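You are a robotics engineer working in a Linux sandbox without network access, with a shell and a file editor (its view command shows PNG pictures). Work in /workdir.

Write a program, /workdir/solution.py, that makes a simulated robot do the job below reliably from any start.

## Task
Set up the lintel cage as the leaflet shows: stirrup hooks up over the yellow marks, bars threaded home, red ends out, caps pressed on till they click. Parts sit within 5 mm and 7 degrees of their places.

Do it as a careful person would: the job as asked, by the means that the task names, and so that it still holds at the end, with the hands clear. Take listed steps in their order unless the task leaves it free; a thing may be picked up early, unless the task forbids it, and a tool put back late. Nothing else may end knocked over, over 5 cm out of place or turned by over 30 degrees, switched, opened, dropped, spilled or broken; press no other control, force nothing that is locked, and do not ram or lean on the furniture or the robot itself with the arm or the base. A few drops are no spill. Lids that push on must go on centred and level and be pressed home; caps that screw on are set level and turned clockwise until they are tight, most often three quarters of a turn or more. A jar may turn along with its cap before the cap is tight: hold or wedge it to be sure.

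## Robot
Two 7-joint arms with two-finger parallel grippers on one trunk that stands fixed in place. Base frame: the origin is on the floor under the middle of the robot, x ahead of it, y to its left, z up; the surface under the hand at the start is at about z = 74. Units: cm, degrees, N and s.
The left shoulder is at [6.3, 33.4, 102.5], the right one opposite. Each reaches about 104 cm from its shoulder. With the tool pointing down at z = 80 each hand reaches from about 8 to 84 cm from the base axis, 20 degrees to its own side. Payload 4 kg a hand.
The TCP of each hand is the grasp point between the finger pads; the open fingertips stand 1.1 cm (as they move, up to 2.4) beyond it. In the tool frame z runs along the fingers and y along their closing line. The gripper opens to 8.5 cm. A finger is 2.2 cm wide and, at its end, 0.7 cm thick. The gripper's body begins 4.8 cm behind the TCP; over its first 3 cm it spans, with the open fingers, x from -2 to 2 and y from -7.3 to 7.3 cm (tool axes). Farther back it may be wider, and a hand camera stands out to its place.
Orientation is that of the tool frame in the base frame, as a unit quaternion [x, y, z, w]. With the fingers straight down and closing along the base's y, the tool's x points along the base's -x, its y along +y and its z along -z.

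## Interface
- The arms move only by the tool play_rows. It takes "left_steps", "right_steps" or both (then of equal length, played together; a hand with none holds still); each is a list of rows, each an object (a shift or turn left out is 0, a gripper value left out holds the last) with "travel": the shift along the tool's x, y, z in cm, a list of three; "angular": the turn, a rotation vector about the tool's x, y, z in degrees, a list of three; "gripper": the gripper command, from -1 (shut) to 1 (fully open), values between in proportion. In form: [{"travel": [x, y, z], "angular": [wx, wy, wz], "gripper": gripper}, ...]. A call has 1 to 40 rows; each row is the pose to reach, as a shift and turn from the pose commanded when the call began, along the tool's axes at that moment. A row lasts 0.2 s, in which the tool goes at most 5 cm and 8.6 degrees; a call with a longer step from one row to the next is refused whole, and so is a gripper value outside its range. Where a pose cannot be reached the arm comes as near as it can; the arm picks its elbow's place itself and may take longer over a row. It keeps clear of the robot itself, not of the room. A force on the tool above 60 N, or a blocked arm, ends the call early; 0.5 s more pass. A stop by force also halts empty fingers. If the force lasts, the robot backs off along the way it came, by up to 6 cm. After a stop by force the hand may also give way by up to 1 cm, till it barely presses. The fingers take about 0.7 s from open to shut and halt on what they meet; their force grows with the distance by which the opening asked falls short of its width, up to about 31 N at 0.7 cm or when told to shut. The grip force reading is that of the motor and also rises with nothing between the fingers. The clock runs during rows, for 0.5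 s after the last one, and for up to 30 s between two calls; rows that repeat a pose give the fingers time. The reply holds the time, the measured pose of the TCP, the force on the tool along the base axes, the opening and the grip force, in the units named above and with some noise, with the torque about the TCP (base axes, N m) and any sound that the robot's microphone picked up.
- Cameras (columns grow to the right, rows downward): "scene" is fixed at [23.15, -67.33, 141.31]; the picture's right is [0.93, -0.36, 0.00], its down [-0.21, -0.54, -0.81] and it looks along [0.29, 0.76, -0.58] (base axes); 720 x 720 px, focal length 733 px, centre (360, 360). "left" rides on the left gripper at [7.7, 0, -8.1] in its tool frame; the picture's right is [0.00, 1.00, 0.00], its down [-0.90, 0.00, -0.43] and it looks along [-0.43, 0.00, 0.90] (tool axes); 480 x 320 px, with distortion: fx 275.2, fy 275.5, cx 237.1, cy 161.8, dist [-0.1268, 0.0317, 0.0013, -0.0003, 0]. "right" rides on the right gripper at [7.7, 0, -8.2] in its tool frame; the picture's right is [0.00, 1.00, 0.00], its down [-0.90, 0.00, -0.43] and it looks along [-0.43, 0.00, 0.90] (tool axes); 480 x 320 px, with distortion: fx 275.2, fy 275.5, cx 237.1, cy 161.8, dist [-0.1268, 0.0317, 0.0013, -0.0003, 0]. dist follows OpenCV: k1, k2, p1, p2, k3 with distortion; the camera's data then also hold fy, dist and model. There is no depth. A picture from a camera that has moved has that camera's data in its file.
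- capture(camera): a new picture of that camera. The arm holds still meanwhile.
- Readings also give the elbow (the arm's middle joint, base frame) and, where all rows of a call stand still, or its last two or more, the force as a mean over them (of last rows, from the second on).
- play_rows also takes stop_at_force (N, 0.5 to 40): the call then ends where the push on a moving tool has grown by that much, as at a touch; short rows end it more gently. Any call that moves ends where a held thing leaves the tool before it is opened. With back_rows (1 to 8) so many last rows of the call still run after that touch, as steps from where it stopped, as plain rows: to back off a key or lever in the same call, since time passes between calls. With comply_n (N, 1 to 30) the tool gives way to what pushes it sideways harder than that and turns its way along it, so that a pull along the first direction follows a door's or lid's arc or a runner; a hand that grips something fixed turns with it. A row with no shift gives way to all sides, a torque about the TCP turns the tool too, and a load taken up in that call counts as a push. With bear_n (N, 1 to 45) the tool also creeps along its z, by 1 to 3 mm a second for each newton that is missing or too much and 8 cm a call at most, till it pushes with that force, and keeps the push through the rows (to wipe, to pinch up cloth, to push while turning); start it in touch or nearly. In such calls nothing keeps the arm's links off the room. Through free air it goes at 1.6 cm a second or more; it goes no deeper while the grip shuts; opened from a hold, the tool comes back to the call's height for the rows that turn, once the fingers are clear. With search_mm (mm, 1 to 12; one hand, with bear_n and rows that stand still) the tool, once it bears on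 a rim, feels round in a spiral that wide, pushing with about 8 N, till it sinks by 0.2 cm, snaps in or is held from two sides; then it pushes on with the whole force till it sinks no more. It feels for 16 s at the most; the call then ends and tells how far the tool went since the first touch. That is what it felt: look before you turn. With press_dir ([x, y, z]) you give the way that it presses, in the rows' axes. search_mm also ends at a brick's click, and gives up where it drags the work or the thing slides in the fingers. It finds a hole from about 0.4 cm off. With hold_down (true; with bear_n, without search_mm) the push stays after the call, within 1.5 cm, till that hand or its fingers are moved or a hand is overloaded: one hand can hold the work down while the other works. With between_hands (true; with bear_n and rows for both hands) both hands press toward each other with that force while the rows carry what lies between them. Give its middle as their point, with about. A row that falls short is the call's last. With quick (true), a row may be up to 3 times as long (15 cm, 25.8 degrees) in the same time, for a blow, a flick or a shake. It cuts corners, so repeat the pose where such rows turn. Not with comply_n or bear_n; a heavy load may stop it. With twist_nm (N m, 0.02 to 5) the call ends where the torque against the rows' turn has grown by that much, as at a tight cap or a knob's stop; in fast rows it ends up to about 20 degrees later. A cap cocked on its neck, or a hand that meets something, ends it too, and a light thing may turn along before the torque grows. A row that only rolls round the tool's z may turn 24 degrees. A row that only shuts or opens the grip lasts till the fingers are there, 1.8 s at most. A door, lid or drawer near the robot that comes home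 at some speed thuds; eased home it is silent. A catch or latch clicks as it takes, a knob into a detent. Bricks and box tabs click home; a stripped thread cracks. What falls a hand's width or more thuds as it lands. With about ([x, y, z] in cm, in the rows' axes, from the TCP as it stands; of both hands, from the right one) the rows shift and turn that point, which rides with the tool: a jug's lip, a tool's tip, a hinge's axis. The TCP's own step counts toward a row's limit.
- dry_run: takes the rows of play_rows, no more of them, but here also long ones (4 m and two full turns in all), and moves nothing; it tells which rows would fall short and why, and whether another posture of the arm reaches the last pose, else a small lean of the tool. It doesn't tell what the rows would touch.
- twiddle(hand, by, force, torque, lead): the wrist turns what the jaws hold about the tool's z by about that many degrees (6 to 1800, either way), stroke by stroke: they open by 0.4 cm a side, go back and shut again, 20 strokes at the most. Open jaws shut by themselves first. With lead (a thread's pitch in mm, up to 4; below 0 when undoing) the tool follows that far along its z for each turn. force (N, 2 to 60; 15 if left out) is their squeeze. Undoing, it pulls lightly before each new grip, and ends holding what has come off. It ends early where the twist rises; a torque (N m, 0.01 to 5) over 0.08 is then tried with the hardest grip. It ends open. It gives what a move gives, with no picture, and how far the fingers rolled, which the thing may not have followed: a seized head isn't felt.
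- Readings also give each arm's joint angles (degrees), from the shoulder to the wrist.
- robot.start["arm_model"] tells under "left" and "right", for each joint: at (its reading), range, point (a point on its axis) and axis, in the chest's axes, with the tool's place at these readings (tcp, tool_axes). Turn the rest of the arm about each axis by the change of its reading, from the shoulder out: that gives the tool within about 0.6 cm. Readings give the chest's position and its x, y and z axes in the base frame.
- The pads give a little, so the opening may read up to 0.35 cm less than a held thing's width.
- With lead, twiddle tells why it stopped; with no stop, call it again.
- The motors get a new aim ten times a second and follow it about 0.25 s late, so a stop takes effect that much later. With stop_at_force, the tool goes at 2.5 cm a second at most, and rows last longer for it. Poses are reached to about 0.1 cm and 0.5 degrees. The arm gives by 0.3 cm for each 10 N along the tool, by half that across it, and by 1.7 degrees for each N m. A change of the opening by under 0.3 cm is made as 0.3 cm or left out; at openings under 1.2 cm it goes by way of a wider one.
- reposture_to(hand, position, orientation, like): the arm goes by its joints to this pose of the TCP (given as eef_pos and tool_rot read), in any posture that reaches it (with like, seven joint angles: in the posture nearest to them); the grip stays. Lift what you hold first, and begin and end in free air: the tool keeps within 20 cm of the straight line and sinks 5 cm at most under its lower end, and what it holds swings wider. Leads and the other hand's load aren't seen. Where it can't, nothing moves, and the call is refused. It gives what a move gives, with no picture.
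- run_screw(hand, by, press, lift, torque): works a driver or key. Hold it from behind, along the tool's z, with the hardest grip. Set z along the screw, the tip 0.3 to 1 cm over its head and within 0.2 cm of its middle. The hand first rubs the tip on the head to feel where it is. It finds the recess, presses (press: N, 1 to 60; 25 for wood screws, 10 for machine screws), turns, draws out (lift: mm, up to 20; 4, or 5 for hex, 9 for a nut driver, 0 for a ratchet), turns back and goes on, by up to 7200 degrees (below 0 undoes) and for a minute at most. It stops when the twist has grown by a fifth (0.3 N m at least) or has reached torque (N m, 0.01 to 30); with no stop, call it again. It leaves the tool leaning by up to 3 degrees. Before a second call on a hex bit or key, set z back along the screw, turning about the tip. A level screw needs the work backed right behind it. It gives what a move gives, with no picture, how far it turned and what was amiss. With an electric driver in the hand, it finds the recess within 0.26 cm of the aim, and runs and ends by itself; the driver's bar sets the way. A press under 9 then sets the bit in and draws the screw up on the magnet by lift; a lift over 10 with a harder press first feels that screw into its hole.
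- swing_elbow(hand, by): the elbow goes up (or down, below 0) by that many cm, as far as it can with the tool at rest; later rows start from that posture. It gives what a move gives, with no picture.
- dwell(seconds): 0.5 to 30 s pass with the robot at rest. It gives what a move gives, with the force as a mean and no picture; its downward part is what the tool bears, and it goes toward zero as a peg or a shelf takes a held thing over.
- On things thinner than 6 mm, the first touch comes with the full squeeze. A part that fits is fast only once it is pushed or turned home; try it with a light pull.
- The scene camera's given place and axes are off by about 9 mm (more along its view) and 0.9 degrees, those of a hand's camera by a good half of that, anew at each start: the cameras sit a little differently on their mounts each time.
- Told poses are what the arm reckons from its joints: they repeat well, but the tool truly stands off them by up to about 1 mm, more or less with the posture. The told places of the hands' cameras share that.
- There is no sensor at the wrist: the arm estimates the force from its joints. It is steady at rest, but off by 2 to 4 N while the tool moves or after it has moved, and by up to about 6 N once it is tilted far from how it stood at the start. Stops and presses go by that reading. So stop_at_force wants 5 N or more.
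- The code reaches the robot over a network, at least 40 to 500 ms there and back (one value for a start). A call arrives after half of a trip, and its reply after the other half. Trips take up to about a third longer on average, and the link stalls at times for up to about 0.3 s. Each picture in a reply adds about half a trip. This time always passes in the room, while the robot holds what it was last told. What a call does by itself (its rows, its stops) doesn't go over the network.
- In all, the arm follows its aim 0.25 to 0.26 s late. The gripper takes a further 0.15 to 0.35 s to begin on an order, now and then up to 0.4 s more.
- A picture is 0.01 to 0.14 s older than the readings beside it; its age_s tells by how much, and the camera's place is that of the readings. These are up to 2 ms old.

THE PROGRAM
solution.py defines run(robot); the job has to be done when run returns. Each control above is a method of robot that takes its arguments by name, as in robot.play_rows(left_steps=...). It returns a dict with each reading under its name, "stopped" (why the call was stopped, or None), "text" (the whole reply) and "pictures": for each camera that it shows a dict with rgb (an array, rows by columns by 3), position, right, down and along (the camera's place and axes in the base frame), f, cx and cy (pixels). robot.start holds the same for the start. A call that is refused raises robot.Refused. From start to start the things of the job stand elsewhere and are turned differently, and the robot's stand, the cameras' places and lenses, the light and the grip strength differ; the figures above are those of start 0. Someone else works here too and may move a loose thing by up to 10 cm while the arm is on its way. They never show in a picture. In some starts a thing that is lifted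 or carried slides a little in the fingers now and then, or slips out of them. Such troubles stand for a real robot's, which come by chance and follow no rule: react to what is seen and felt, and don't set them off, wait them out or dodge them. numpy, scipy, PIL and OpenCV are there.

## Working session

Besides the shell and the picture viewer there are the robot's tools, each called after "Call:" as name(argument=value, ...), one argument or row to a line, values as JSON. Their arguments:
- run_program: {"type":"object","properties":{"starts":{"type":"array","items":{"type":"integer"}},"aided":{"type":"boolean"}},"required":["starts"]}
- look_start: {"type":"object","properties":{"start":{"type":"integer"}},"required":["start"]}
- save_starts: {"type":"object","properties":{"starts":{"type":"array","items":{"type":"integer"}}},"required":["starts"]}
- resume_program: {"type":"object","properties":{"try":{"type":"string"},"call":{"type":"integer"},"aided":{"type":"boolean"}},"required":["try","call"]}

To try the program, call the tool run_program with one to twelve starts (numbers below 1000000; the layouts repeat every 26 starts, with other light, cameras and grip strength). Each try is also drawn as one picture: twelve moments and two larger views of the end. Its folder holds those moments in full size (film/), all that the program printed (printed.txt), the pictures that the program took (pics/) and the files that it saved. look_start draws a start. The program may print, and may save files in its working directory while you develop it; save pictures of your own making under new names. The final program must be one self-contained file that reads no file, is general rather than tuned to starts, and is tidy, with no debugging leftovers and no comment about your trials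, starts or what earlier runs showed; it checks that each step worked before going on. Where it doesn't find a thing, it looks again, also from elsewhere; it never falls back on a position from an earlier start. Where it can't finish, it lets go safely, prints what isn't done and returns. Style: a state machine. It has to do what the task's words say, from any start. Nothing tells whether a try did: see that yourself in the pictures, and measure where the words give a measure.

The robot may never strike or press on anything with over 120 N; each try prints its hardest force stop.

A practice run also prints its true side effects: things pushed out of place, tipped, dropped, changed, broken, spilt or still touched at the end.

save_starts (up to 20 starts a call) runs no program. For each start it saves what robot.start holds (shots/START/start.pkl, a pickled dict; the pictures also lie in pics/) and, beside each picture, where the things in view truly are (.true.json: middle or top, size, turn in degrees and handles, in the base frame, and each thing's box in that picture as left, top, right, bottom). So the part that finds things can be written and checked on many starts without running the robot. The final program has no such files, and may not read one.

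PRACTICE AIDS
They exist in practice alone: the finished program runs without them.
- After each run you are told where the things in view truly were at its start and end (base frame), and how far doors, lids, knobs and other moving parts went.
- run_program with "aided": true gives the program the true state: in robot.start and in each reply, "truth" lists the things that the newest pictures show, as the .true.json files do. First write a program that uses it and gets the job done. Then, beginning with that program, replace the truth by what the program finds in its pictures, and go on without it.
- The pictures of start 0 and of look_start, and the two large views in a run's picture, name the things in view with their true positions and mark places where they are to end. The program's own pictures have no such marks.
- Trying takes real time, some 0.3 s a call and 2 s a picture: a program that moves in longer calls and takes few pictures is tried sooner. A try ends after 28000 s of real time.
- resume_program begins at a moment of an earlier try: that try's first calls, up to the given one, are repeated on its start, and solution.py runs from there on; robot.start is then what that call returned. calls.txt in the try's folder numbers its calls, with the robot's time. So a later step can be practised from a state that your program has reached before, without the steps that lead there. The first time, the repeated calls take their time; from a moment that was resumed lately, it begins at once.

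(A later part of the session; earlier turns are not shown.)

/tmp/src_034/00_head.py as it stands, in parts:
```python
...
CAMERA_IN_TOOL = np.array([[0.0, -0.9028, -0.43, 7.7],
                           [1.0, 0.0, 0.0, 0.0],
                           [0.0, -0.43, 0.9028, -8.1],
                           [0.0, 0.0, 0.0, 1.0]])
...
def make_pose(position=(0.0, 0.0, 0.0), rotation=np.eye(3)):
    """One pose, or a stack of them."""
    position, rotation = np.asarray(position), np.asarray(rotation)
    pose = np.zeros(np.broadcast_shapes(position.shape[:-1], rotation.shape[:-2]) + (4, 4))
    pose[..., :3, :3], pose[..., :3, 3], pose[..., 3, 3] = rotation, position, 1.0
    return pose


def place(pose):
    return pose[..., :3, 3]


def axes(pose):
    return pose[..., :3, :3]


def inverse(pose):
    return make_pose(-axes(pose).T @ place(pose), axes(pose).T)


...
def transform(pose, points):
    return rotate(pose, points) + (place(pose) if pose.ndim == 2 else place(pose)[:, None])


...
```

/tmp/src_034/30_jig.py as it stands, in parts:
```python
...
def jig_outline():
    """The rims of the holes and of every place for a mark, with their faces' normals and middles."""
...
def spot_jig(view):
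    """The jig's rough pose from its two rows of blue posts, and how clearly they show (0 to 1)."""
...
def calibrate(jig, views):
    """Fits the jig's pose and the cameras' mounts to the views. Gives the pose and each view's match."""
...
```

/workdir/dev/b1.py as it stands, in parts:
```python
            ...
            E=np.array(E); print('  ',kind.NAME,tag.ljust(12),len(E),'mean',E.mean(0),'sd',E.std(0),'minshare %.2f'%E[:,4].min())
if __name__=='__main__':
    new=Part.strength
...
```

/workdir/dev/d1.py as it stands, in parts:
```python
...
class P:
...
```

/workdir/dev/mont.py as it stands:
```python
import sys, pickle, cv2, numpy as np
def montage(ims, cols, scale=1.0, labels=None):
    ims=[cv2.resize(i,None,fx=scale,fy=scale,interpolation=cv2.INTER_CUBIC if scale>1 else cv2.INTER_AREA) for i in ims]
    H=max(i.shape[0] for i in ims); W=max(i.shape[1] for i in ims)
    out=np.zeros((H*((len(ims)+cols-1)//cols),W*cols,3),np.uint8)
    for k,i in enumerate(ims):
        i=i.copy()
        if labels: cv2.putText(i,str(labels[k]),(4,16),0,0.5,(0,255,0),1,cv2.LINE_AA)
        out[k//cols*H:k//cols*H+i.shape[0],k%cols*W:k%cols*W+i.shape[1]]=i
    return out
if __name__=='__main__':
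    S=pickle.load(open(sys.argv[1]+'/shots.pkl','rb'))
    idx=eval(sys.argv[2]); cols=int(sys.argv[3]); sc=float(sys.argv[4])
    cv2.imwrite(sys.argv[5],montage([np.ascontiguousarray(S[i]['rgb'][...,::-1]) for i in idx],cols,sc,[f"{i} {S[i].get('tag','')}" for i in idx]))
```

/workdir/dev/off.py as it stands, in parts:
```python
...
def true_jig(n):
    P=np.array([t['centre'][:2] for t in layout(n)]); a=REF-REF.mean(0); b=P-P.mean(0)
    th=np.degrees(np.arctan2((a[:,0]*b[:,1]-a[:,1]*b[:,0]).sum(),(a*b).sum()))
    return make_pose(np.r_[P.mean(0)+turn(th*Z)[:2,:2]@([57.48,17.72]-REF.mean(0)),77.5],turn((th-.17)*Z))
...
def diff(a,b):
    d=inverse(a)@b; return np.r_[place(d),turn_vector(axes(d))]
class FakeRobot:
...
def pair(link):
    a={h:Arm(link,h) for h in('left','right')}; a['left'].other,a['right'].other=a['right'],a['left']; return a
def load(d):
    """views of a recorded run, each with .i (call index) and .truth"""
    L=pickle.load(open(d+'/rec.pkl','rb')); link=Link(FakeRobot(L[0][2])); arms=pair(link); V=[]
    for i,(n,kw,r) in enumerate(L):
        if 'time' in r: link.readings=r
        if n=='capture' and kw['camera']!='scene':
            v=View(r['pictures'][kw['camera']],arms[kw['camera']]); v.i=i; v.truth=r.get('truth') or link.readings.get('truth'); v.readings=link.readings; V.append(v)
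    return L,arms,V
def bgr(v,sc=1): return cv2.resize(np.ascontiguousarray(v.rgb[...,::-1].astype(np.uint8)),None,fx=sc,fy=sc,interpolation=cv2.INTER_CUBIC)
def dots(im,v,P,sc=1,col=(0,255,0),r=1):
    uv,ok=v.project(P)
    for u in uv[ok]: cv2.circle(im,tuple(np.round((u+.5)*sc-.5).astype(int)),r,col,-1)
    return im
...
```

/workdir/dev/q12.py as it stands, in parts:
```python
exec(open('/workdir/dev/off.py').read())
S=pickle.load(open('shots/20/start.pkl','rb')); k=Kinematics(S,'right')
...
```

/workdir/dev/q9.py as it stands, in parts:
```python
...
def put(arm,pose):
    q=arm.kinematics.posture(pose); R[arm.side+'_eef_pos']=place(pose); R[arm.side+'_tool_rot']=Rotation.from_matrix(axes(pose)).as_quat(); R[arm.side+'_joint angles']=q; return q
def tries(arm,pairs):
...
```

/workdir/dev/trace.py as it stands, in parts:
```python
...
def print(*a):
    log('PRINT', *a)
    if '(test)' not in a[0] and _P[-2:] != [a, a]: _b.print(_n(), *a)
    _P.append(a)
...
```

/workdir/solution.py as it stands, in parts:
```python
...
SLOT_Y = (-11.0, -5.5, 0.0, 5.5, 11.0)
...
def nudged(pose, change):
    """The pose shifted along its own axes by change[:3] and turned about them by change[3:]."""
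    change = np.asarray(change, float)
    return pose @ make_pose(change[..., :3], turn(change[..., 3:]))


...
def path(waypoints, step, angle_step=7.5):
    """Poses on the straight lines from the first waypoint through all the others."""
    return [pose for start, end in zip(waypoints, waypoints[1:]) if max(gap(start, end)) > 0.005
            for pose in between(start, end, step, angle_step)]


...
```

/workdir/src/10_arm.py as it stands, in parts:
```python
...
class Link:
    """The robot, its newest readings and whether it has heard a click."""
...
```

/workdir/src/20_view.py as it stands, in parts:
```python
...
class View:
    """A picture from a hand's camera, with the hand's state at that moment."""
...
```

View /workdir/runs/041_start210/film.png

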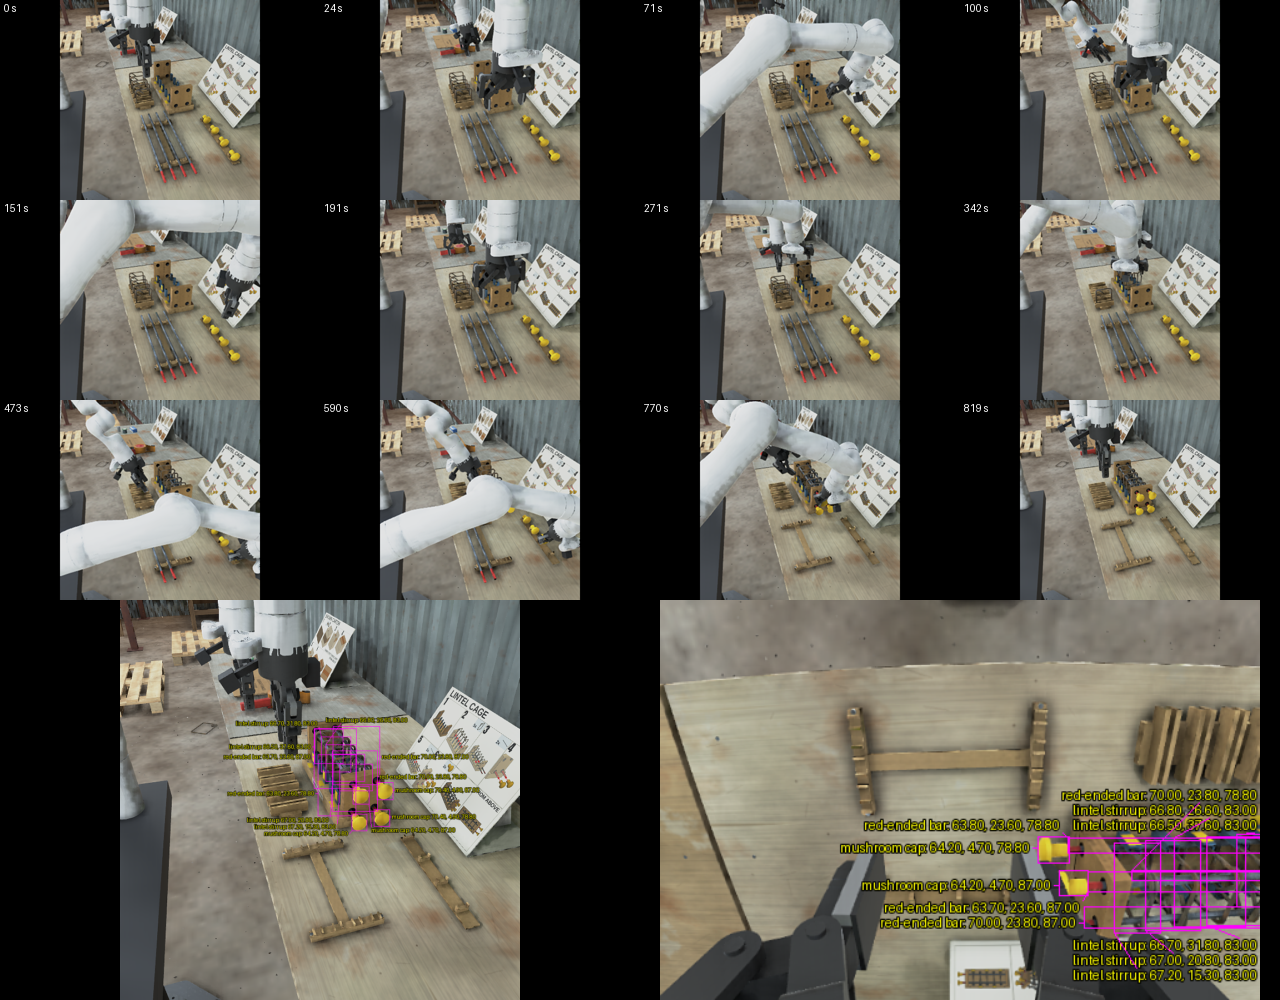

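```bash
cd /workdir && cat dev/off.py; cat runs/041_start210/pics/007_left.json; grep -n "^class View" -A110 solution.py; grep -n "^def spot_jig" -A50 solution.py; grep -n "    def look" -A14 solution.py; sed -n 1935,1987p solution.py
```

```text
# offline helpers: loads src/*.py into this namespace
import glob, pickle, json, time, sys, os
sys.path.insert(0,'/workdir/dev')
from mont import montage
for _f in sorted(glob.glob('/workdir/src/*.py')): exec(compile(open(_f).read(),_f,'exec'))
np.set_printoptions(suppress=True, precision=2, linewidth=190)
REF = np.array([[40.0,30.7],[40,25.7],[40,20.7],[40,15.7],[39.9,10.7],[35.9,-18.1],[39.8,-18.1],[43.8,-18.2],[47.9,-18.2],[65.9,-11.2],[65.9,-19],[65.8,-26.8],[65.8,-34.6]])
def layout(n):
    th={}
    for c in ['scene','left','right']:
        for t in json.load(open(f'/workdir/shots/{n%26}/pics/000_{c}.true.json'))['things']: th[(t['name'],tuple(t['centre']))]=t
    return [t for nm in ['lintel stirrup','red-ended bar','mushroom cap'] for k,t in th.items() if k[0]==nm]
def true_jig(n):
    P=np.array([t['centre'][:2] for t in layout(n)]); a=REF-REF.mean(0); b=P-P.mean(0)
    th=np.degrees(np.arctan2((a[:,0]*b[:,1]-a[:,1]*b[:,0]).sum(),(a*b).sum()))
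    return make_pose(np.r_[P.mean(0)+turn(th*Z)[:2,:2]@([57.48,17.72]-REF.mean(0)),77.5],turn((th-.17)*Z))
TRACE=lambda *a:None
def diff(a,b):
    d=inverse(a)@b; return np.r_[place(d),turn_vector(axes(d))]
class FakeRobot:
    Refused=RuntimeError
    def __init__(s,start): s.start=start
def pair(link):
    a={h:Arm(link,h) for h in('left','right')}; a['left'].other,a['right'].other=a['right'],a['left']; return a
def load(d):
    """views of a recorded run, each with .i (call index) and .truth"""
    L=pickle.load(open(d+'/rec.pkl','rb')); link=Link(FakeRobot(L[0][2])); arms=pair(link); V=[]
    for i,(n,kw,r) in enumerate(L):
        if 'time' in r: link.readings=r
        if n=='capture' and kw['camera']!='scene':
            v=View(r['pictures'][kw['camera']],arms[kw['camera']]); v.i=i; v.truth=r.get('truth') or link.readings.get('truth'); v.readings=link.readings; V.append(v)
    return L,arms,V
def bgr(v,sc=1): return cv2.resize(np.ascontiguousarray(v.rgb[...,::-1].astype(np.uint8)),None,fx=sc,fy=sc,interpolation=cv2.INTER_CUBIC)
def dots(im,v,P,sc=1,col=(0,255,0),r=1):
    uv,ok=v.project(P)
    for u in uv[ok]: cv2.circle(im,tuple(np.round((u+.5)*sc-.5).astype(int)),r,col,-1)
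    return im
def d1(d):
    """a d1.py data run: calibrated views in groups"""
    L,A,V=load(d); side=''.join(v.arm.side[0] for v in V)
    a=side.index('l'); b=side.index('r',a); c=side.index('l',b)
    f=d+'/cal.pkl'
    if not os.path.exists(f):
        v0=View(L[0][2]['pictures']['left'],pair(Link(FakeRobot(L[0][2])))['left']); jig,_=calibrate(spot_jig(v0)[1],[v0])
        jig,m=calibrate(jig,V[a:c]); pickle.dump((jig,A['left'].mount,A['right'].mount),open(f,'wb'))
    jig,A['left'].mount,A['right'].mount=pickle.load(open(f,'rb'))
    e=side.index('r',c+18)
    for arm in A.values(): arm.tint=np.median([v.tint for v in V[a:c] if v.arm is arm],0)
    return dict(L=L,A=A,V=V,jig=jig,zone=V[:a],left=V[a:b],right=V[b:c],s0=V[c:c+8],s1=V[c+8:c+16],s2=V[c+16:c+18],drop=V[c+18:e-1],obs=V[e-1],bar=V[e:e+4],cap=V[e+4:e+8],zone2=V[e+8:],n=int(d.split('start')[1]))
D1=sorted(glob.glob('/workdir/runs/012_*'))+['/workdir/runs/011_start2']
def crop(v,p,kind,half=4,size=300,layer=None):
    u=v.project(place(p))[0]; s=275/np.linalg.norm(place(p)-place(v.pose)); k=size/(2*half*s); M=np.array([[k,0,size/2-k*u[0]],[0,k,size/2-k*u[1]]])
    im=cv2.warpAffine(bgr(v) if layer is None else g8(v.layers[layer],0,130),M,(size,size),flags=cv2.INTER_CUBIC)
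    for q in v.project(kind.outline(transform(inverse(p),place(v.pose))).at(p).points)[0]: cv2.circle(im,tuple(np.round(M@np.r_[q,1]).astype(int)),1,(255,255,255) if layer is not None else (255,0,0),-1)
    return im
def g8(a,lo,hi): return cv2.applyColorMap(np.clip((a-lo)/(hi-lo)*255,0,255).astype(np.uint8),cv2.COLORMAP_TURBO)
{"position": [44.89, 5.53, 100.53], "right": [-0.2901, 0.9569, 0.0021], "down": [0.6116, 0.1837, 0.7695], "along": [0.736, 0.2245, -0.6387], "f": 275.2, "cx": 237.1, "cy": 161.8, "fy": 275.5, "dist": [-0.1268, 0.0317, 0.0013, -0.0003, 0], "model": "radial", "age_s": 0.023}449:class View:
450-    """A picture from a hand's camera, with the hand's state at that moment."""
451-
452-    def __init__(self, picture, arm):
453-        self.arm = arm
454-        self.rgb = np.asarray(picture["rgb"], np.float32)
455-        self.size = np.array(self.rgb.shape[1::-1])
456-        self.smooth = cv2.GaussianBlur(self.rgb, (0, 0), 0.7)
457-        red, green, blue = np.log(np.array(cv2.split(self.smooth)) + 12)
458-        self.tones = np.dstack([green, red - green, blue - green])
459-        self.tint = np.median(self.tones[::3, ::3], axis=(0, 1))
460-        told = np.array([picture["right"], picture["down"], picture["along"]], float).T
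461-        self.told = make_pose(picture["position"], Rotation.from_matrix(told).as_matrix())
462-        self.focal = np.array([picture["f"], picture.get("fy", picture["f"])], float)
463-        self.centre = np.array([picture["cx"], picture["cy"]], float)
464-        self.distortion = np.array(picture.get("dist", np.zeros(5)), float)
465-        self.hands = [boxes_at(arm.pose, finger_boxes(arm.opening)),
466-                      boxes_at(arm.other.pose, hand_boxes(arm.other.opening))]
467-
468-    @property
469-    def pose(self):
470-        """Where the camera is, going by the calibration of its mount."""
471-        return nudged(self.told, self.arm.mount)
472-
473-    @cached_property
474-    def balanced(self):
475-        """The tones relative to the picture's brightness and to the camera's colour cast."""
476-        return self.tones - np.float32([self.tint[0], *self.arm.tint[1:]])
477-
478-    @cached_property
479-    def layers(self):
480-        bright, reddish, bluish = cv2.split(100 * self.balanced)
481-        return [-reddish - bluish, -2 * np.exp((bright + reddish) / 100 + 4), reddish + bluish, bluish - reddish]
482-
483-    @cached_property
484-    def streaks(self):
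485-        """The tones smeared at right angles to each compass direction, one below the other."""
486-        return np.vstack([np.mean([sample(self.balanced, self.pixel_grid() + step * normal[::-1] * (1, -1))
487-                                   for step in range(-5, 6, 2)], axis=0) for normal in COMPASS])
488-
489-    @cached_property
490-    def wire_maps(self):
491-        """For each compass direction, the percent chance that a pixel is the middle of a distant wire."""
492-        odds = np.array([self.wire_odds(self.pixel_grid(), normal, 2.7) for normal in COMPASS])
493-        return np.uint8(50 + 50 * np.tanh(odds / 2 + 0.6))
494-
495-    def pixel_grid(self):
496-        return np.float32(np.dstack(np.meshgrid(*map(np.arange, self.size))))
497-
498-    def wire_odds(self, pixels, normals, radius):
499-        """The log odds that a wire of a radius (in pixels) runs through each pixel, across its normal."""
500-        band = np.float32(compass_index(normals)[..., None] * (0, self.size[1]))
501-        first, second, middle, third, fourth = (
502-            sample(self.streaks, np.clip(pixels + offset * normals, 0, np.float32(self.size - 1)) + band)
503-            for offset in (-radius - 2, -radius / 2, 0, radius / 2, radius + 2))
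504-        sides, odds = [tap - middle for tap in (first, second, third, fourth)], WIRE_BIAS
505-        for taps in (sides, sides[::-1]):
506-            inputs = np.concatenate(taps + [middle], axis=-1)
507-            odds += np.maximum(inputs @ WIRE_UNITS[:, :15].T + WIRE_UNITS[:, 15], 0) @ WIRE_UNITS[:, 16]
508-        return odds
509-
510-    def project(self, points, pose=None):
511-        """The pixels of points, and which of them lie in the picture."""
512-        pose = self.pose if pose is None else pose
513-        local = (points - place(pose)) @ axes(pose)
514-        depth = np.maximum(local[..., 2], 0.5)
515-        x, y = local[..., 0] / depth, local[..., 1] / depth
516-        k1, k2, p1, p2, k3 = self.distortion
517-        r2 = np.minimum(x * x + y * y, 2.5)
518-        gain = 1 + r2 * (k1 + r2 * (k2 + r2 * k3)) + 2 * p1 * y + 2 * p2 * x
519-        u = self.focal[0] * (x * gain + p2 * r2) + self.centre[0]
520-        v = self.focal[1] * (y * gain + p1 * r2) + self.centre[1]
521-        inside = ((depth > 2) & (r2 < 2.5) & (u > 3) & (v > 3)
522-                  & (u < self.size[0] - 4) & (v < self.size[1] - 4))
523-        return np.stack([u, v], axis=-1), inside
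524-
525-    def hidden(self, points, solids=(), slack=0.25):
526-        """Which points lie behind a hand or one of the solids."""
527-        result = np.zeros(len(points), bool)
528-        eye = place(self.pose)
529-        distance = np.linalg.norm(points - eye, axis=1)
530-        for frame, lows, highs in (*self.hands, *solids):
531-            start = (eye - place(frame)) @ axes(frame)
532-            sight = np.float32(((points - eye) @ axes(frame)).T[:, None] + 1e-6)
533-            first = np.float32(lows - 0.05 - start).T[..., None] / sight
534-            second = np.float32(highs + 0.05 - start).T[..., None] / sight
535-            enter, leave = np.minimum(first, second).max(axis=0), np.maximum(first, second).min(axis=0)
536-            result |= ((enter < leave) & (enter > 0) & (enter < 1 - slack / distance)).any(axis=0)
537-        return result
538-
539-    def sees(self, points, solids=()):
540-        return self.project(points)[1] & ~self.hidden(points, solids)
541-
542-    def normals(self, outline):
543-        """The pixels of an outline and its outward normals in the picture."""
544-        pixels = self.project(outline.points)[0]
545-        along = unit(self.project(outline.points + 0.02 * outline.tangents)[0] - pixels)
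546-        outward = self.project(outline.points + 0.02 * outline.outward)[0] - pixels
547-        normals = along[..., ::-1] * (1, -1)
548-        return pixels, normals * np.sign((normals * outward).sum(axis=-1, keepdims=True))
549-
550-    def contrast(self, pixels, normals, layers):
551-        """How much brighter the inside of each edge is than its outside; pixels is (edges, ..., 2)."""
552-        result = np.zeros(pixels.shape[:-1], np.float32)
553-        for layer in np.unique(layers):
554-            mine = layers == layer
555-            result[mine] = (sample(self.layers[layer], pixels[mine] - 1.2 * normals[mine])
556-                            - sample(self.layers[layer], pixels[mine] + 1.2 * normals[mine]))
557-        return result
558-
559-    def sharpness(self, pixels, normals):
644:def spot_jig(view):
645-    """The jig's rough pose from its two rows of blue posts, and how clearly they show (0 to 1)."""
646-    cell = 0.4
647-    xs, ys = np.arange(25, 100, cell), np.arange(-60, 85, cell)
648-    level = BENCH_Z + BED_HEIGHT
649-    grid = np.stack(np.broadcast_arrays(xs[:, None], ys, level + POST_HEIGHT - 0.6), axis=-1)
650-    logs = np.log(cv2.GaussianBlur(view.rgb, (0, 0), 1.5) + 10)
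651-    seen = view.sees(grid.reshape(-1, 3)).reshape(grid.shape[:2])
652-    blue = np.where(seen, sample(logs[..., 2] - logs[..., 0], view.project(grid)[0]), np.nan)
653-
654-    def at(image, offset):
655-        return np.roll(image, tuple(-np.round(offset[:2] / cell).astype(int)), axis=(0, 1))
656-
657-    best = (0.0, None)
658-    for yaw in np.arange(-40, 41, 2.0):
659-        rotation = turn(yaw * Z)
660-        beside = np.maximum(at(blue, 2.75 * rotation[:, 1]), at(blue, -2.75 * rotation[:, 1]))
661-        post = np.nan_to_num(np.clip((blue - beside - 0.15) / 0.6, 0, 1))
662-        post = cv2.GaussianBlur(cv2.dilate(post, np.ones((3, 3))), (0, 0), 1.0)
663-        score = np.mean([at(post, rotation @ (x, y, 0)) for x in (-4.45, 4.45) for y in SLOT_Y], axis=0)
664-        row, column = np.unravel_index(score.argmax(), score.shape)
665-        if score[row, column] > best[0]:
666-            best = (score[row, column], make_pose((xs[row], ys[column], level), rotation))
667-    return best
668-
669-
670-def calibrate(jig, views):
671-    """Fits the jig's pose and the cameras' mounts to the views. Gives the pose and each view's match."""
672-    outline, faces, middles = jig_outline()
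673-    arms = list(dict.fromkeys(view.arm for view in views))
674-    spread = np.r_[3, 3, 0.03, 0.02, 0.02, 10, np.tile([0.5] * 3 + [0.6] * 3, len(arms))]
675-    values = np.concatenate([np.zeros(6)] + [arm.mount for arm in arms])
676-    shifts = np.mgrid[-21:22:1.5, -21:22:1.5].reshape(2, -1).T
677-
678-    def match(view, pose, reach, slide):
679-        edges = outline.at(pose)
680-        facing = (unit(place(view.pose) - edges.points) * rotate(pose, faces)).sum(axis=1) > 0.3
681-        index = np.flatnonzero(facing & view.sees(edges.points, [boxes_at(pose, JIG_BOXES)]))
682-        pixels, normals = view.normals(edges.only(index))
683-        layers, shift = edges.layers[index], np.zeros(2)
684-        if slide:
685-            contrast = view.contrast(pixels[:, None] + shifts, 2 * normals[:, None], layers)
686-            shift = shifts[np.clip(contrast, -20, 60).sum(axis=0).argmax()]
687-        inner = view.project(transform(pose, (outline.points[index] + middles[index]) / 2))[0]
688-        there = (layers == DARK) | (sample(view.layers[YELLOW], inner + shift) > 30)
689-        found, contrast = nearest_peaks(partial(view.contrast, layers=layers), pixels + shift, normals, reach)
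690-        good = there & (contrast > 12)
691-        close = good & (np.linalg.norm(found - pixels, axis=1) < 1.2)
692-        return view, index[good], found[good], normals[good], close.sum() / max(there.sum(), 20)
693-
694-    def misfit(values):
421:    def look(self):
422-        return View(self.link.call("capture", camera=self.side)["pictures"][self.side], self)
423-
424-
425-# ----------------------------------------------------------------------------- pictures
426-
427-# A small network that tells rusty wire from wood, shadows and paint by the colours across a line.
428-# Each row is one hidden unit: fifteen input weights, its bias and its output weight.
429-WIRE_UNITS = np.float32([
430-    [-167, -351, 189, 120, 609, -292, -169, -563, 180, 10, -80, -119, -10, 8, 52, 1, 10],
431-    [6, 19, -3, -8, -273, 207, -202, 184, -330, 66, -69, 274, -4, 2, 3, 1, 10],
432-    [3, -7, 10, -3, -37, 20, 9, 177, -121, -2, -67, -15, 7, -65, -131, -3, -10],
433-    [-2, 98, -6, -29, 56, 42, -110, -298, 94, 9, -9, 67, -9, 34, 49, 4, -10],
434-    [13, -12, 28, -2, 0, 25, 3, 201, -134, -18, -36, 76, 17, 71, -46, 12, -10],
435-    [6, -64, 22, -3, -47, -56, -14, -255, 50, 18, 102, -41, 5, -415, -48, -3, -10],
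--
1399:    def look(self, arm, target, offsets, most=None):
1400-        """Pictures of a target from those of the offsets that the arm's camera can get to."""
1401-        views = []
1402-        for offset in offsets:
1403-            with suppress(NoWay):
1404-                self.travel(arm, self.viewpoint(arm, target + offset, target))
1405-                if arm.opening < FULL_OPENING - 0.5:
1406-                    arm.open_to(FULL_OPENING)
1407-                views.append(arm.look())
1408-            if len(views) == most:
1409-                break
1410-        return views
1411-
1412-    def over_spots(self, arm, spots):
1413-        """Tool poses that hold the arm's load just above one of the spots, the flattest and lowest first.
--
1574:    def look(self, arm, target, offsets, most=None):
1575-        return self.bench.look(arm, target, rotate(self.jig, offsets), most)
1576-
1577-    def park(self, arm):
1578-        """Takes a hand out of the way. If it is hemmed in, the hands first draw apart."""
1579-        def parked(hand):
1580-            *position, yaw = self.PARKING[hand.side]
1581-            return make_pose(transform(self.jig, position), tool_axes(yaw))
1582-
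1583-        def aside(hand):
1584-            return shifted(hand.aim, 12 * unit(place(parked(hand)) - place(hand.aim)))
1585-
1586-        with suppress(NoWay):
1587-            return self.bench.travel(arm, parked(arm))
1588-        for hand, goal in ((arm, aside), (arm.other, aside), (arm.other, parked), (arm, aside)):
        spots = self.bare_spots() if self.mishaps < self.TRIES_PER_GRIP + 4 else []
        for tool in itertools.islice(self.bench.over_spots(arm, spots), 0, 40, 4):
            with suppress(NoWay):
                self.go(tool)
                break
        room = lowest(boxes_at(arm.aim, hand_boxes(arm.opening))) - BENCH_Z
        arm.follow([shifted(arm.aim, -room * Z)], 0.4, guard=8)
        self.let_go(arm.grasp.width + 2)
        self.lose_track(self.part.pose)
        return self.survey

    def recover(self):
        """Goes on with what is still in the hand; else backs off and takes stock."""
        arm, part = self.arm, self.part
        if not self.seats:
            return self.find_jig
        if part is None or part.pose is None and not arm.load:
            return self.survey
        if self.failed_state in (self.pick, self.lift):
            self.bench.failed_tools.append(self.access.tool)
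        if arm.holding:
            self.mishaps += 1
            return self.deliver
        self.lose_track(arm.load_pose if arm.load else part.pose)
        arm.load = None
        if arm.opening < self.access.opening - 0.3:
            arm.open_to(self.access.opening)
        arm.follow([drawn_back(arm.aim)], 2.0)
        return self.survey

    def finish(self):
        """Sets down what is still held, takes the hands away and tells what is not done."""
        arm = self.arm
        with suppress(Setback):
            if arm.holding and self.seat.entered_by(arm.load_pose):
                self.withdraw()
            if arm.holding:
                self.set_down()
        with suppress(Setback):
            if arm.load:
                self.let_go(self.access.opening)
        for hand in (arm, arm.other) if self.jig is not None else ():
            with suppress(Setback):
                self.park(hand)
        for hand in (arm, arm.other):
            with suppress(Setback):
                self.bench.travel(hand, hand.home)
        undone = [seat.name for seat in self.seats if seat.part is None] if self.seats else ["the whole cage"]
        print("Not done: " + ", ".join(undone) if undone else "The cage is set up.")


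def run(robot):
    Job(robot).run()
```

```bash
cd /workdir && cat > dev/r1.py <<'EOF'
# the calibration of a clean run, rebuilt from its saved pictures
exec(open('/workdir/dev/off.py').read())
def views_of(d,count=None):
    n=int(d.split('start')[1]); st=pickle.load(open(f'shots/{n%26}/start.pkl','rb'))
    link=Link(FakeRobot(st)); R=link.readings=dict(link.readings); A=pair(link); V=[]
    fs=[f for f in sorted(glob.glob(d+'/pics/*.png')) if 'scene' not in f and '/000_' not in f][:count]
    for f in fs:
        p=json.load(open(f[:-4]+'.json')); p['rgb']=cv2.imread(f)[...,::-1]; h=f[:-4].split('_')[-1]
        cam=make_pose(p['position'],Rotation.from_matrix(np.array([p['right'],p['down'],p['along']]).T).as_matrix())
        tool=cam@inverse(CAMERA_IN_TOOL); R[h+'_eef_pos']=place(tool); R[h+'_tool_rot']=Rotation.from_matrix(axes(tool)).as_quat()
        o='left' if h=='right' else 'right'; R[o+'_eef_pos']=[0,0,300]
        v=View(p,A[h]); v.f=f; V.append(v)
    return n,A,V
if __name__=='__main__':
  for d in sys.argv[1:]:
    n,A,V=views_of(d,30); T=true_jig(n); side=''.join(v.arm.side[0] for v in V); print(d,side)
    c,j=spot_jig(V[0]); print('spot',round(c,2),diff(T,j))
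    j1,s=calibrate(j,[V[0]]); print('first',diff(T,j1),np.round(s,2),A['left'].mount)
    e=side.index('l',side.index('r'))
    j2,s=calibrate(j1,V[1:e]); print('all',diff(T,j2),np.round(s,2),A['left'].mount,A['right'].mount)
    ims=[dots(bgr(v,1),v,transform(j2,jig_outline()[0].points),1,r=0) for v in V[:7]]
    cv2.imwrite(f'v/r1_{n}.png',np.vstack([np.hstack(ims[1:4]),np.hstack(ims[4:7])]))
EOF
python dev/r1.py runs/041_start2*
```

```text
runs/041_start210 lllllllrrrrrrlrlllllllrrrrrrrr
spot 0.67 [ 0.06 -5.58  0.    0.    0.    2.55]
first [-0.47 -5.27  0.   -0.   -0.    0.2 ] [0.5] [-0.01 -0.26  0.59  0.74  0.45  0.21]
all [ 0.01 -5.47 -0.03  0.    0.   -0.17] [0.56 0.22 0.57 0.63 0.47 0.41 0.56 0.35 0.53 0.37 0.25 0.02] [ 0.05 -0.15  0.89  0.33  0.03  0.92] [ 0.24 -0.02 -0.11  0.27  0.3   0.2 ]
runs/041_start211 lllllllrrrrrrrrrrrrlllllllrllr
spot 0.84 [-0.88 -0.52  0.    0.    0.    2.17]
first [-0.05 -0.29 -0.   -0.   -0.   -0.2 ] [0.89] [-0.01  0.21 -0.49  0.17  0.62  0.29]
all [-0.01  0.02  0.04 -0.05 -0.01 -0.05] [0.93 0.97 0.92 0.83 1.   0.99 0.9  1.   0.94 0.99 1.   1.   0.96 0.99 1.   0.25 0.94 1.  ] [ 0.2   0.35 -0.59  0.39  0.67  0.11] [ 0.34 -0.3  -0.96 -0.38 -0.1  -0.16]
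runs/041_start212 lllllllrrrrrrrrrrrrlllllllrllr
spot 0.92 [-0.1   0.01  0.    0.    0.   -0.2 ]
first [ 0.19  0.1  -0.    0.   -0.    0.11] [0.87] [-0.    0.03 -0.08  0.38 -0.04 -0.02]
all [-0.01  0.03  0.01 -0.04 -0.01 -0.04] [0.94 0.99 0.92 0.87 0.99 0.98 0.97 1.   0.93 1.   1.   0.98 0.93 0.97 1.   0.25 0.91 0.97] [ 0.06 -0.   -0.27  0.61 -0.22  0.15] [ 0.43 -0.52 -0.18 -0.54 -0.02  0.07]
runs/041_start213 lllllllrrrrrrrrrrrrlllllllrllr
spot 0.75 [-1.64 -0.69  0.    0.    0.    0.21]
first [-0.53 -0.09 -0.   -0.   -0.   -0.6 ] [0.92] [-0.01  0.35 -0.81  0.13  0.53  0.26]
all [-0.06  0.03  0.05 -0.05  0.01 -0.02] [0.92 0.88 0.87 0.88 0.97 0.97 0.93 1.   0.98 1.   0.99 1.   0.91 0.99 0.99 1.   0.91 0.98] [-0.08  0.63 -0.75  0.04  0.5  -0.02] [ 0.38 -0.32 -1.64  0.67  0.45 -0.36]
runs/041_start214 lllllllrrrrrrrrrrrrlllllllrllr
spot 0.93 [-0.79  0.31  0.    0.    0.    0.12]
first [-0.14  0.04  0.    0.    0.    0.41] [0.91] [ 0.01 -0.24  0.47 -0.46 -0.36 -0.17]
all [-0.02  0.06  0.04  0.    0.   -0.03] [0.93 0.99 0.97 0.88 0.97 1.   0.96 1.   0.92 0.99 1.   1.   0.99 1.   1.   0.3  0.93 1.  ] [ 0.18  0.    0.53 -0.32 -0.65  0.27] [ 0.28  0.15  0.19 -0.3   0.16 -0.17]
runs/041_start215 lllllllrrrrrrrrrrrrlllllllrllr
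spot 0.93 [-0.74 -0.43  0.    0.    0.    0.25]
first [-0.29 -0.23 -0.   -0.   -0.   -0.59] [0.96] [-0.01  0.08 -0.2   0.05  0.22  0.1 ]
all [ 0.08  0.02  0.01 -0.03 -0.03 -0.07] [0.95 1.   0.98 0.87 0.97 1.   0.96 0.99 0.94 1.   0.99 0.98 0.97 0.97 0.99 0.   1.   0.99] [ 0.2   0.35 -0.13 -0.13  0.33 -0.37] [-0.73 -0.12 -0.41  0.01 -0.59  0.25]
runs/041_start216 lllllllrrrrrrrrrrrrlllllllrllr
spot 0.81 [-1.2  0.1  0.   0.   0.   0.4]
first [-0.36  0.8  -0.   -0.   -0.   -0.54] [0.92] [-0.02  0.09 -0.25 -0.12  0.67  0.33]
all [-0.05  0.04  0.05 -0.01  0.02 -0.07] [0.91 0.98 0.97 0.94 0.96 0.97 0.97 1.   0.9  0.99 1.   1.   0.99 1.   0.99 0.25 1.   1.  ] [ 0.35  0.33 -0.49 -0.1  -0.69  0.08] [-0.42  0.01  1.75  0.14 -0.41 -0.57]
runs/041_start217 lllllllrrrrrrrrrrrrlllllllrllr
spot 0.73 [-0.46 -0.25  0.    0.    0.    0.02]
first [ 0.29  0.05 -0.   -0.   -0.   -0.44] [0.91] [-0.01  0.09 -0.23  0.12  0.35  0.16]
all [ 0.01  0.03  0.03 -0.02 -0.   -0.08] [0.93 1.   0.98 0.92 0.98 0.98 0.99 0.96 0.94 0.95 1.   1.   0.95 0.95 1.   0.   0.96 1.  ] [ 0.51 -0.21 -0.61  0.14 -0.37  0.  ] [-0.1   0.37 -0.01 -0.06 -0.18 -0.25]
runs/041_start218 lllllllrrrrrrrrrrrrlllllllrllr
spot 0.92 [0.32 0.14 0.   0.   0.   1.7 ]
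first [ 0.53  0.17 -0.    0.   -0.    0.62] [0.93] [-0.    0.32 -0.68  0.42 -0.12 -0.06]
all [-0.01  0.03  0.01 -0.06  0.   -0.  ] [0.92 0.99 0.91 0.85 1.   1.   0.98 0.98 0.95 0.94 1.   1.   0.99 0.98 1.   0.65 1.   0.98] [ 0.03 -0.12 -0.89  0.44 -0.41  0.49] [-0.28 -0.   -0.4   0.22  0.11  0.28]
runs/041_start219 lllllllrrrrrrrrrrrrlllllllrllr
spot 0.71 [-0.96  0.93  0.    0.    0.   -2.45]
first [-0.53  0.79  0.   -0.    0.   -0.54] [0.92] [ 0.   -0.11  0.21  0.17  0.05  0.03]
all [ 0.04  0.05  0.01  0.01 -0.   -0.04] [0.92 1.   0.94 0.85 0.97 1.   0.97 0.99 0.93 1.   0.97 1.   0.93 1.   0.99 0.   0.94 0.99] [-0.22 -0.06  0.27 -0.28 -0.68 -0.24] [ 0.7  -0.21  0.25  0.2   0.3   0.25]
runs/041_start220 lllllllrrrrrrlrlllllllrrrrrrrr
spot 0.63 [-0.76 -5.03  0.    0.    0.    2.03]
first [-0.06 -4.38 -0.   -0.   -0.    0.3 ] [0.52] [-0.02  0.14 -0.34  0.15  0.69  0.34]
all [-0.04 -5.44 -0.03  0.01 -0.   -0.06] [0.55 0.42 0.5  0.57 0.45 0.38 0.2  0.24 0.55 0.22 0.24 0.11] [-0.18 -0.31 -0.67 -0.31 -0.29  0.83] [-0.67 -0.03  0.21  0.29  1.15  0.25]
runs/041_start221 lllllllrrrrrrrrrrrrlllllllrllr
spot 0.67 [-2.26  0.85  0.    0.    0.   -3.69]
first [-0.61 -0.16 -0.    0.   -0.    0.73] [0.89] [ 0.03  0.29 -0.71  0.31 -0.74 -0.37]
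all [ 0.01  0.05  0.01 -0.01 -0.   -0.02] [0.94 0.99 0.91 0.84 0.99 0.97 0.95 0.98 0.92 1.   1.   0.99 0.99 0.98 0.97 0.   1.   0.99] [-0.09  0.53 -0.82  0.03 -0.4   0.3 ] [-0.24 -0.04 -0.51 -0.58 -0.29  0.21]
```

```bash
cd /workdir && grep -n "^def adjust" -A22 solution.py; cat > dev/r2.py <<'EOF'
# first sighting of the jig in all saved start pictures
import multiprocessing as mp
exec(open('/workdir/dev/off.py').read())
def first_views(d,n):
    st=pickle.load(open(f'shots/{n%26}/start.pkl','rb')); link=Link(FakeRobot(st)); R=link.readings=dict(link.readings); A=pair(link); P={}
    for h in A:
        p=P[h]=json.load(open(f'{d}/pics/000_{h}.json')); p['rgb']=cv2.imread(f'{d}/pics/000_{h}.png')[...,::-1]
        if d.startswith('shots'): p['rgb']=pickle.load(open(d+'/start.pkl','rb'))['pictures'][h]['rgb']
        cam=make_pose(p['position'],Rotation.from_matrix(np.array([p['right'],p['down'],p['along']]).T).as_matrix())
        tool=cam@inverse(CAMERA_IN_TOOL); R[h+'_eef_pos']=place(tool); R[h+'_tool_rot']=Rotation.from_matrix(axes(tool)).as_quat()
    return [View(P[h],A[h]) for h in A]
D={int(d.split('start')[1]):d for d in sorted(glob.glob('runs/*_start*')) if d.split('start')[1].isdigit() and os.path.exists(d+'/pics/000_left.png') and d[5:8] in('034','041')}
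D.update({int(d[6:]):d for d in glob.glob('shots/*')})
def one(n):
    out=[]
    for v in first_views(D[n],n):
        c,j=spot_jig(v); T=true_jig(n); s=f'{v.arm.side[0]} {c:.2f}'
        if c>0.3:
            s+=f' dy {diff(T,j)[1]:5.1f} |'
            for y in SLOT_Y[1:4]:
                v.arm.mount=np.zeros(6); k,(sh,)=calibrate(nudged(j,(0,y,0,0,0,0)),[v]); s+=f' {sh:.2f}({np.linalg.norm(diff(T,k)[:2]):4.1f})'
        out.append(s.ljust(52))
    return n,out
if __name__=='__main__':
    for n,o in mp.Pool(4).map(one,sorted(D)): print(f'{n:4d}',*o)
    cv2.imwrite('v/r2.png',np.hstack([bgr(first_views(D[n],n)[0],1.3) for n in (210,220)]))
EOF
OMP_NUM_THREADS=1 python dev/r2.py
```

```text
608:def adjust(misfit, values, spread, tolerance):
609-    """A few robust Gauss-Newton steps on a misfit in pixels; the values are drawn to zero by spread."""
610-    prior = np.diag((0.5 / np.asarray(spread, float)) ** 2)
611-    errors = misfit(values)
612-    jacobian = np.array([(misfit(values + 1e-3 * e) - errors) / 1e-3 for e in np.eye(len(values))]).T
613-    step = np.zeros(len(values))
614-    for _ in range(4):
615-        weighted = jacobian.T / (1 + ((errors + jacobian @ step) / tolerance) ** 2)
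616-        step = -np.linalg.solve(weighted @ jacobian + prior, weighted @ errors + prior @ values)
617-    return values + step
618-
619-
620-# ------------------------------------------------------------------------------ the jig
621-
622-def mark_patches(side, y):
623-    """A slot's yellow marks on one side, on the bed and on the post: (middle, half, half, normal)."""
624-    return [(np.array([6.21 * side, y, 0.0]), 0.69 * X, 1.38 * Y, Z),
625-            (np.array([5.26 * side, y, 2.61]), 1.37 * Z, 0.9 * Y, side * X)]
626-
627-
628-def jig_outline():
629-    """The rims of the holes and of every place for a mark, with their faces' normals and middles."""
630-    rows = []
   0 l 0.65 dy   0.7 | 0.55( 4.9) 0.93( 0.9) 0.56( 5.2)   r 0.65 dy  -1.3 | 0.65( 5.7) 0.94( 0.1) 0.54( 4.2)  
   1 l 0.81 dy   0.0 | 0.70( 6.4) 0.87( 0.7) 0.71( 5.8)   r 0.30                                              
   2 l 0.74 dy   0.1 | 0.58( 5.4) 0.95( 0.9) 0.75( 6.2)   r 0.58 dy  -8.3 | 0.59(11.1) 0.60(10.7) 0.90( 0.5)  
   3 l 0.97 dy  -0.1 | 0.42( 5.3) 1.00( 0.5) 0.26( 6.0)   r 0.60 dy  -8.1 | 0.54(11.6) 0.69( 6.2) 0.91( 0.5)  
   4 l 0.71 dy  -0.4 | 0.67( 6.5) 0.83( 0.6) 0.43( 5.4)   r 0.71 dy  -1.6 | 0.60( 5.5) 0.89( 0.5) 0.51( 5.2)  
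   5 l 0.75 dy   0.6 | 0.57( 4.5) 0.94( 1.0) 0.71( 6.8)   r 0.55 dy  -2.7 | 0.56(10.4) 0.90( 0.6) 0.90( 0.8)  
   6 l 0.87 dy  -0.1 | 0.68( 5.8) 0.80( 0.3) 0.59( 5.0)   r 0.53 dy   0.3 | 0.78( 5.3) 0.92( 0.4) 0.92( 0.5)  
   7 l 0.87 dy  -0.5 | 0.60( 5.8) 0.86( 0.5) 0.47( 5.4)   r 0.58 dy  -1.3 | 0.73( 5.8) 0.93( 0.2) 0.66( 5.1)  
   8 l 0.76 dy   0.2 | 0.61( 6.5) 0.92( 0.5) 0.66( 5.8)   r 0.51 dy  -2.2 | 0.69( 6.0) 0.91( 1.0) 0.59( 5.8)  
   9 l 0.81 dy   0.1 | 0.34( 4.7) 0.95( 0.6) 0.54( 5.5)   r 0.36 dy  -7.6 | 0.69(11.2) 0.56( 5.5) 0.92( 0.7)  
  10 l 0.94 dy   0.2 | 0.33( 4.6) 0.91( 0.4) 0.44( 6.1)   r 0.28                                              
  11 l 0.73 dy  -0.2 | 0.94( 6.2) 0.96( 0.4) 0.55( 4.7)   r 0.40 dy  -0.1 | 0.93( 1.0) 0.91( 1.1) 0.87( 5.8)  
  12 l 0.70 dy   0.6 | 0.71( 5.6) 0.97( 0.6) 0.71( 5.4)   r 0.47 dy  -2.7 | 0.70( 5.7) 0.87( 0.6) 0.85( 0.6)  
  13 l 0.69 dy   0.5 | 0.49( 5.2) 0.91( 1.0) 1.00( 6.7)   r 0.34 dy   2.0 | 0.94( 0.5) 0.94( 0.7) 0.53(10.7)  
  14 l 0.87 dy  -0.2 | 0.70( 5.5) 0.94( 0.7) 0.56( 5.5)   r 0.37 dy  -7.0 | 0.64(10.6) 0.65( 4.6) 0.87( 0.8)  
  15 l 0.87 dy   0.6 | 0.67( 5.6) 0.93( 0.2) 0.62( 5.8)   r 0.34 dy  -1.0 | 0.47( 3.9) 0.91( 0.8) 0.88( 1.0)  
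  16 l 0.84 dy   0.8 | 0.51( 4.9) 0.95( 1.5) 0.45( 6.3)   r 0.48 dy  -0.7 | 0.52( 5.5) 0.93( 0.4) 0.94( 0.3)  
  17 l 0.79 dy   0.9 | 0.44( 4.7) 0.81( 0.8) 0.57( 6.7)   r 0.37 dy  -8.2 | 0.86(10.8) 0.56( 5.4) 0.97( 0.4)  
  18 l 0.70 dy  -0.7 | 0.66( 6.3) 0.95( 1.0) 0.54( 4.6)   r 0.09                                              
  19 l 0.75 dy   0.1 | 0.50( 5.3) 0.89( 0.4) 0.67( 6.2)   r 0.44 dy  -9.2 | 0.73(11.1) 0.75(10.9) 0.62( 6.7)  
  20 l 0.91 dy  -0.9 | 0.44( 6.7) 0.90( 1.1) 0.50( 4.6)   r 0.68 dy  -2.1 | 0.52(11.4) 0.91( 0.7) 0.91( 0.5)  
  21 l 0.80 dy  -0.2 | 0.48( 5.2) 0.95( 0.5) 0.50( 6.0)   r 0.28                                              
  22 l 0.74 dy  -0.1 | 0.61( 6.5) 0.80( 1.2) 0.80( 5.2)   r 0.55 dy  -0.5 | 0.68( 5.2) 0.94( 0.2) 0.65( 5.6)  
  23 l 0.92 dy   0.9 | 0.60( 5.5) 0.90( 0.8) 0.50( 7.1)   r 0.42 dy  -1.5 | 0.80( 6.6) 0.95( 0.6) 0.49( 4.4)  
  24 l 0.80 dy   0.2 | 0.60( 4.6) 0.83( 0.4) 0.47( 6.3)   r 0.48 dy  -3.0 | 0.72( 6.0) 0.84( 0.9) 0.90( 0.7)  
  25 l 0.84 dy  -0.1 | 0.48( 5.9) 0.85( 0.3) 0.33( 5.9)   r 0.38 dy  -7.2 | 0.78(10.9) 0.47( 6.9) 0.99( 0.8)  
 200 l 0.75 dy   0.6 | 0.64( 5.6) 0.92( 0.7) 0.86( 6.3)   r 0.57 dy  -4.2 | 0.57(12.2) 0.79( 0.9) 0.83( 0.7)  
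 201 l 0.80 dy  -0.3 | 0.63( 5.4) 0.80( 0.1) 0.59( 5.6)   r 0.54 dy  -2.8 | 0.56(10.3) 0.93( 0.5) 0.93( 0.7)  
 202 l 0.87 dy   0.3 | 0.56( 6.0) 0.90( 0.2) 0.47( 5.5)   r 0.52 dy  -0.5 | 0.67( 5.9) 0.94( 0.3) 0.95( 0.5)  
 203 l 0.95 dy   0.6 | 0.53( 5.6) 0.92( 0.6) 0.48( 6.3)   r 0.37 dy  -8.6 | 0.77(11.3) 0.47( 5.8) 0.97( 0.3)  
 204 l 0.77 dy   0.3 | 0.67( 5.2) 0.90( 1.0) 0.67( 6.4)   r 0.26                                              
 205 l 0.91 dy   0.5 | 0.60( 4.9) 0.94( 0.7) 0.39( 6.4)   r 0.48 dy  -1.7 | 0.70( 5.2) 0.95( 0.5) 0.95( 0.8)  
 206 l 0.81 dy   0.6 | 0.92( 5.4) 0.83( 1.1) 0.94( 6.2)   r 0.58 dy  -1.4 | 0.61( 6.1) 0.81( 0.4) 0.63( 4.4)  
 207 l 0.88 dy   0.3 | 0.47( 6.0) 1.00( 0.1) 0.42( 5.4)   r 0.39 dy  -7.7 | 0.82(11.0) 0.51( 7.0) 1.00( 0.1)  
 208 l 0.80 dy  -0.5 | 0.69( 6.0) 0.92( 0.3) 0.57( 5.3)   r 0.40 dy  -3.4 | 0.47(11.0) 0.95( 1.2) 0.95( 1.1)  
 209 l 0.79 dy   0.1 | 0.55( 5.9) 0.88( 0.2) 0.60( 5.9)   r 0.53 dy  -1.5 | 0.55( 6.0) 0.94( 0.3) 0.94( 0.1)  
 210 l 0.68 dy   0.0 | 0.53( 5.3) 0.90( 0.3) 0.55( 5.6)   r 0.57 dy  -1.6 | 0.75( 5.9) 0.82( 0.3) 0.87( 0.2)  
 211 l 0.84 dy  -0.5 | 0.50( 5.7) 0.87( 0.4) 0.50( 5.3)   r 0.28                                              
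 212 l 0.92 dy   0.0 | 0.61( 5.9) 0.88( 0.2) 0.59( 7.0)   r 0.68 dy  -1.6 | 0.65( 6.0) 0.92( 0.6) 0.92( 0.4)  
 213 l 0.74 dy  -0.7 | 0.62( 5.9) 0.92( 0.5) 0.95( 5.7)   r 0.29                                              
 214 l 0.93 dy   0.3 | 0.45( 5.3) 0.92( 0.2) 0.40( 6.0)   r 0.29                                              
 215 l 0.92 dy  -0.4 | 0.54( 5.8) 0.95( 0.3) 0.52( 5.5)   r 0.33 dy  -4.5 | 0.76(10.0) 0.90( 4.5) 0.90( 1.0)  
 216 l 0.82 dy   0.1 | 0.59( 4.6) 0.95( 1.0) 0.66( 6.4)   r 0.24                                              
 217 l 0.71 dy  -0.3 | 0.54( 5.6) 0.95( 0.2) 0.69( 5.8)   r 0.51 dy  -2.8 | 0.72( 5.6) 0.89( 0.2) 0.88( 0.2)  
 218 l 0.93 dy   0.1 | 0.46( 4.3) 0.92( 0.5) 0.46( 6.4)   r 0.47 dy  -1.4 | 0.78( 5.2) 0.93( 0.2) 0.91( 0.4)  
 219 l 0.72 dy   0.9 | 0.65( 3.9) 0.93( 1.1) 0.94( 6.8)   r 0.43 dy   1.2 | 0.79( 0.7) 0.90( 0.5) 0.62(10.1)  
 220 l 0.63 dy  -5.0 | 0.89(10.6) 0.56( 4.8) 0.90( 1.0)   r 0.42 dy  -2.7 | 0.56( 5.4) 0.91( 0.4) 0.91( 0.3)  
 221 l 0.68 dy   0.9 | 0.86( 5.3) 0.90( 0.4) 0.59( 8.0)   r 0.34 dy -11.9 | 0.56(17.0) 0.49(10.9) 0.64( 4.6)  
```

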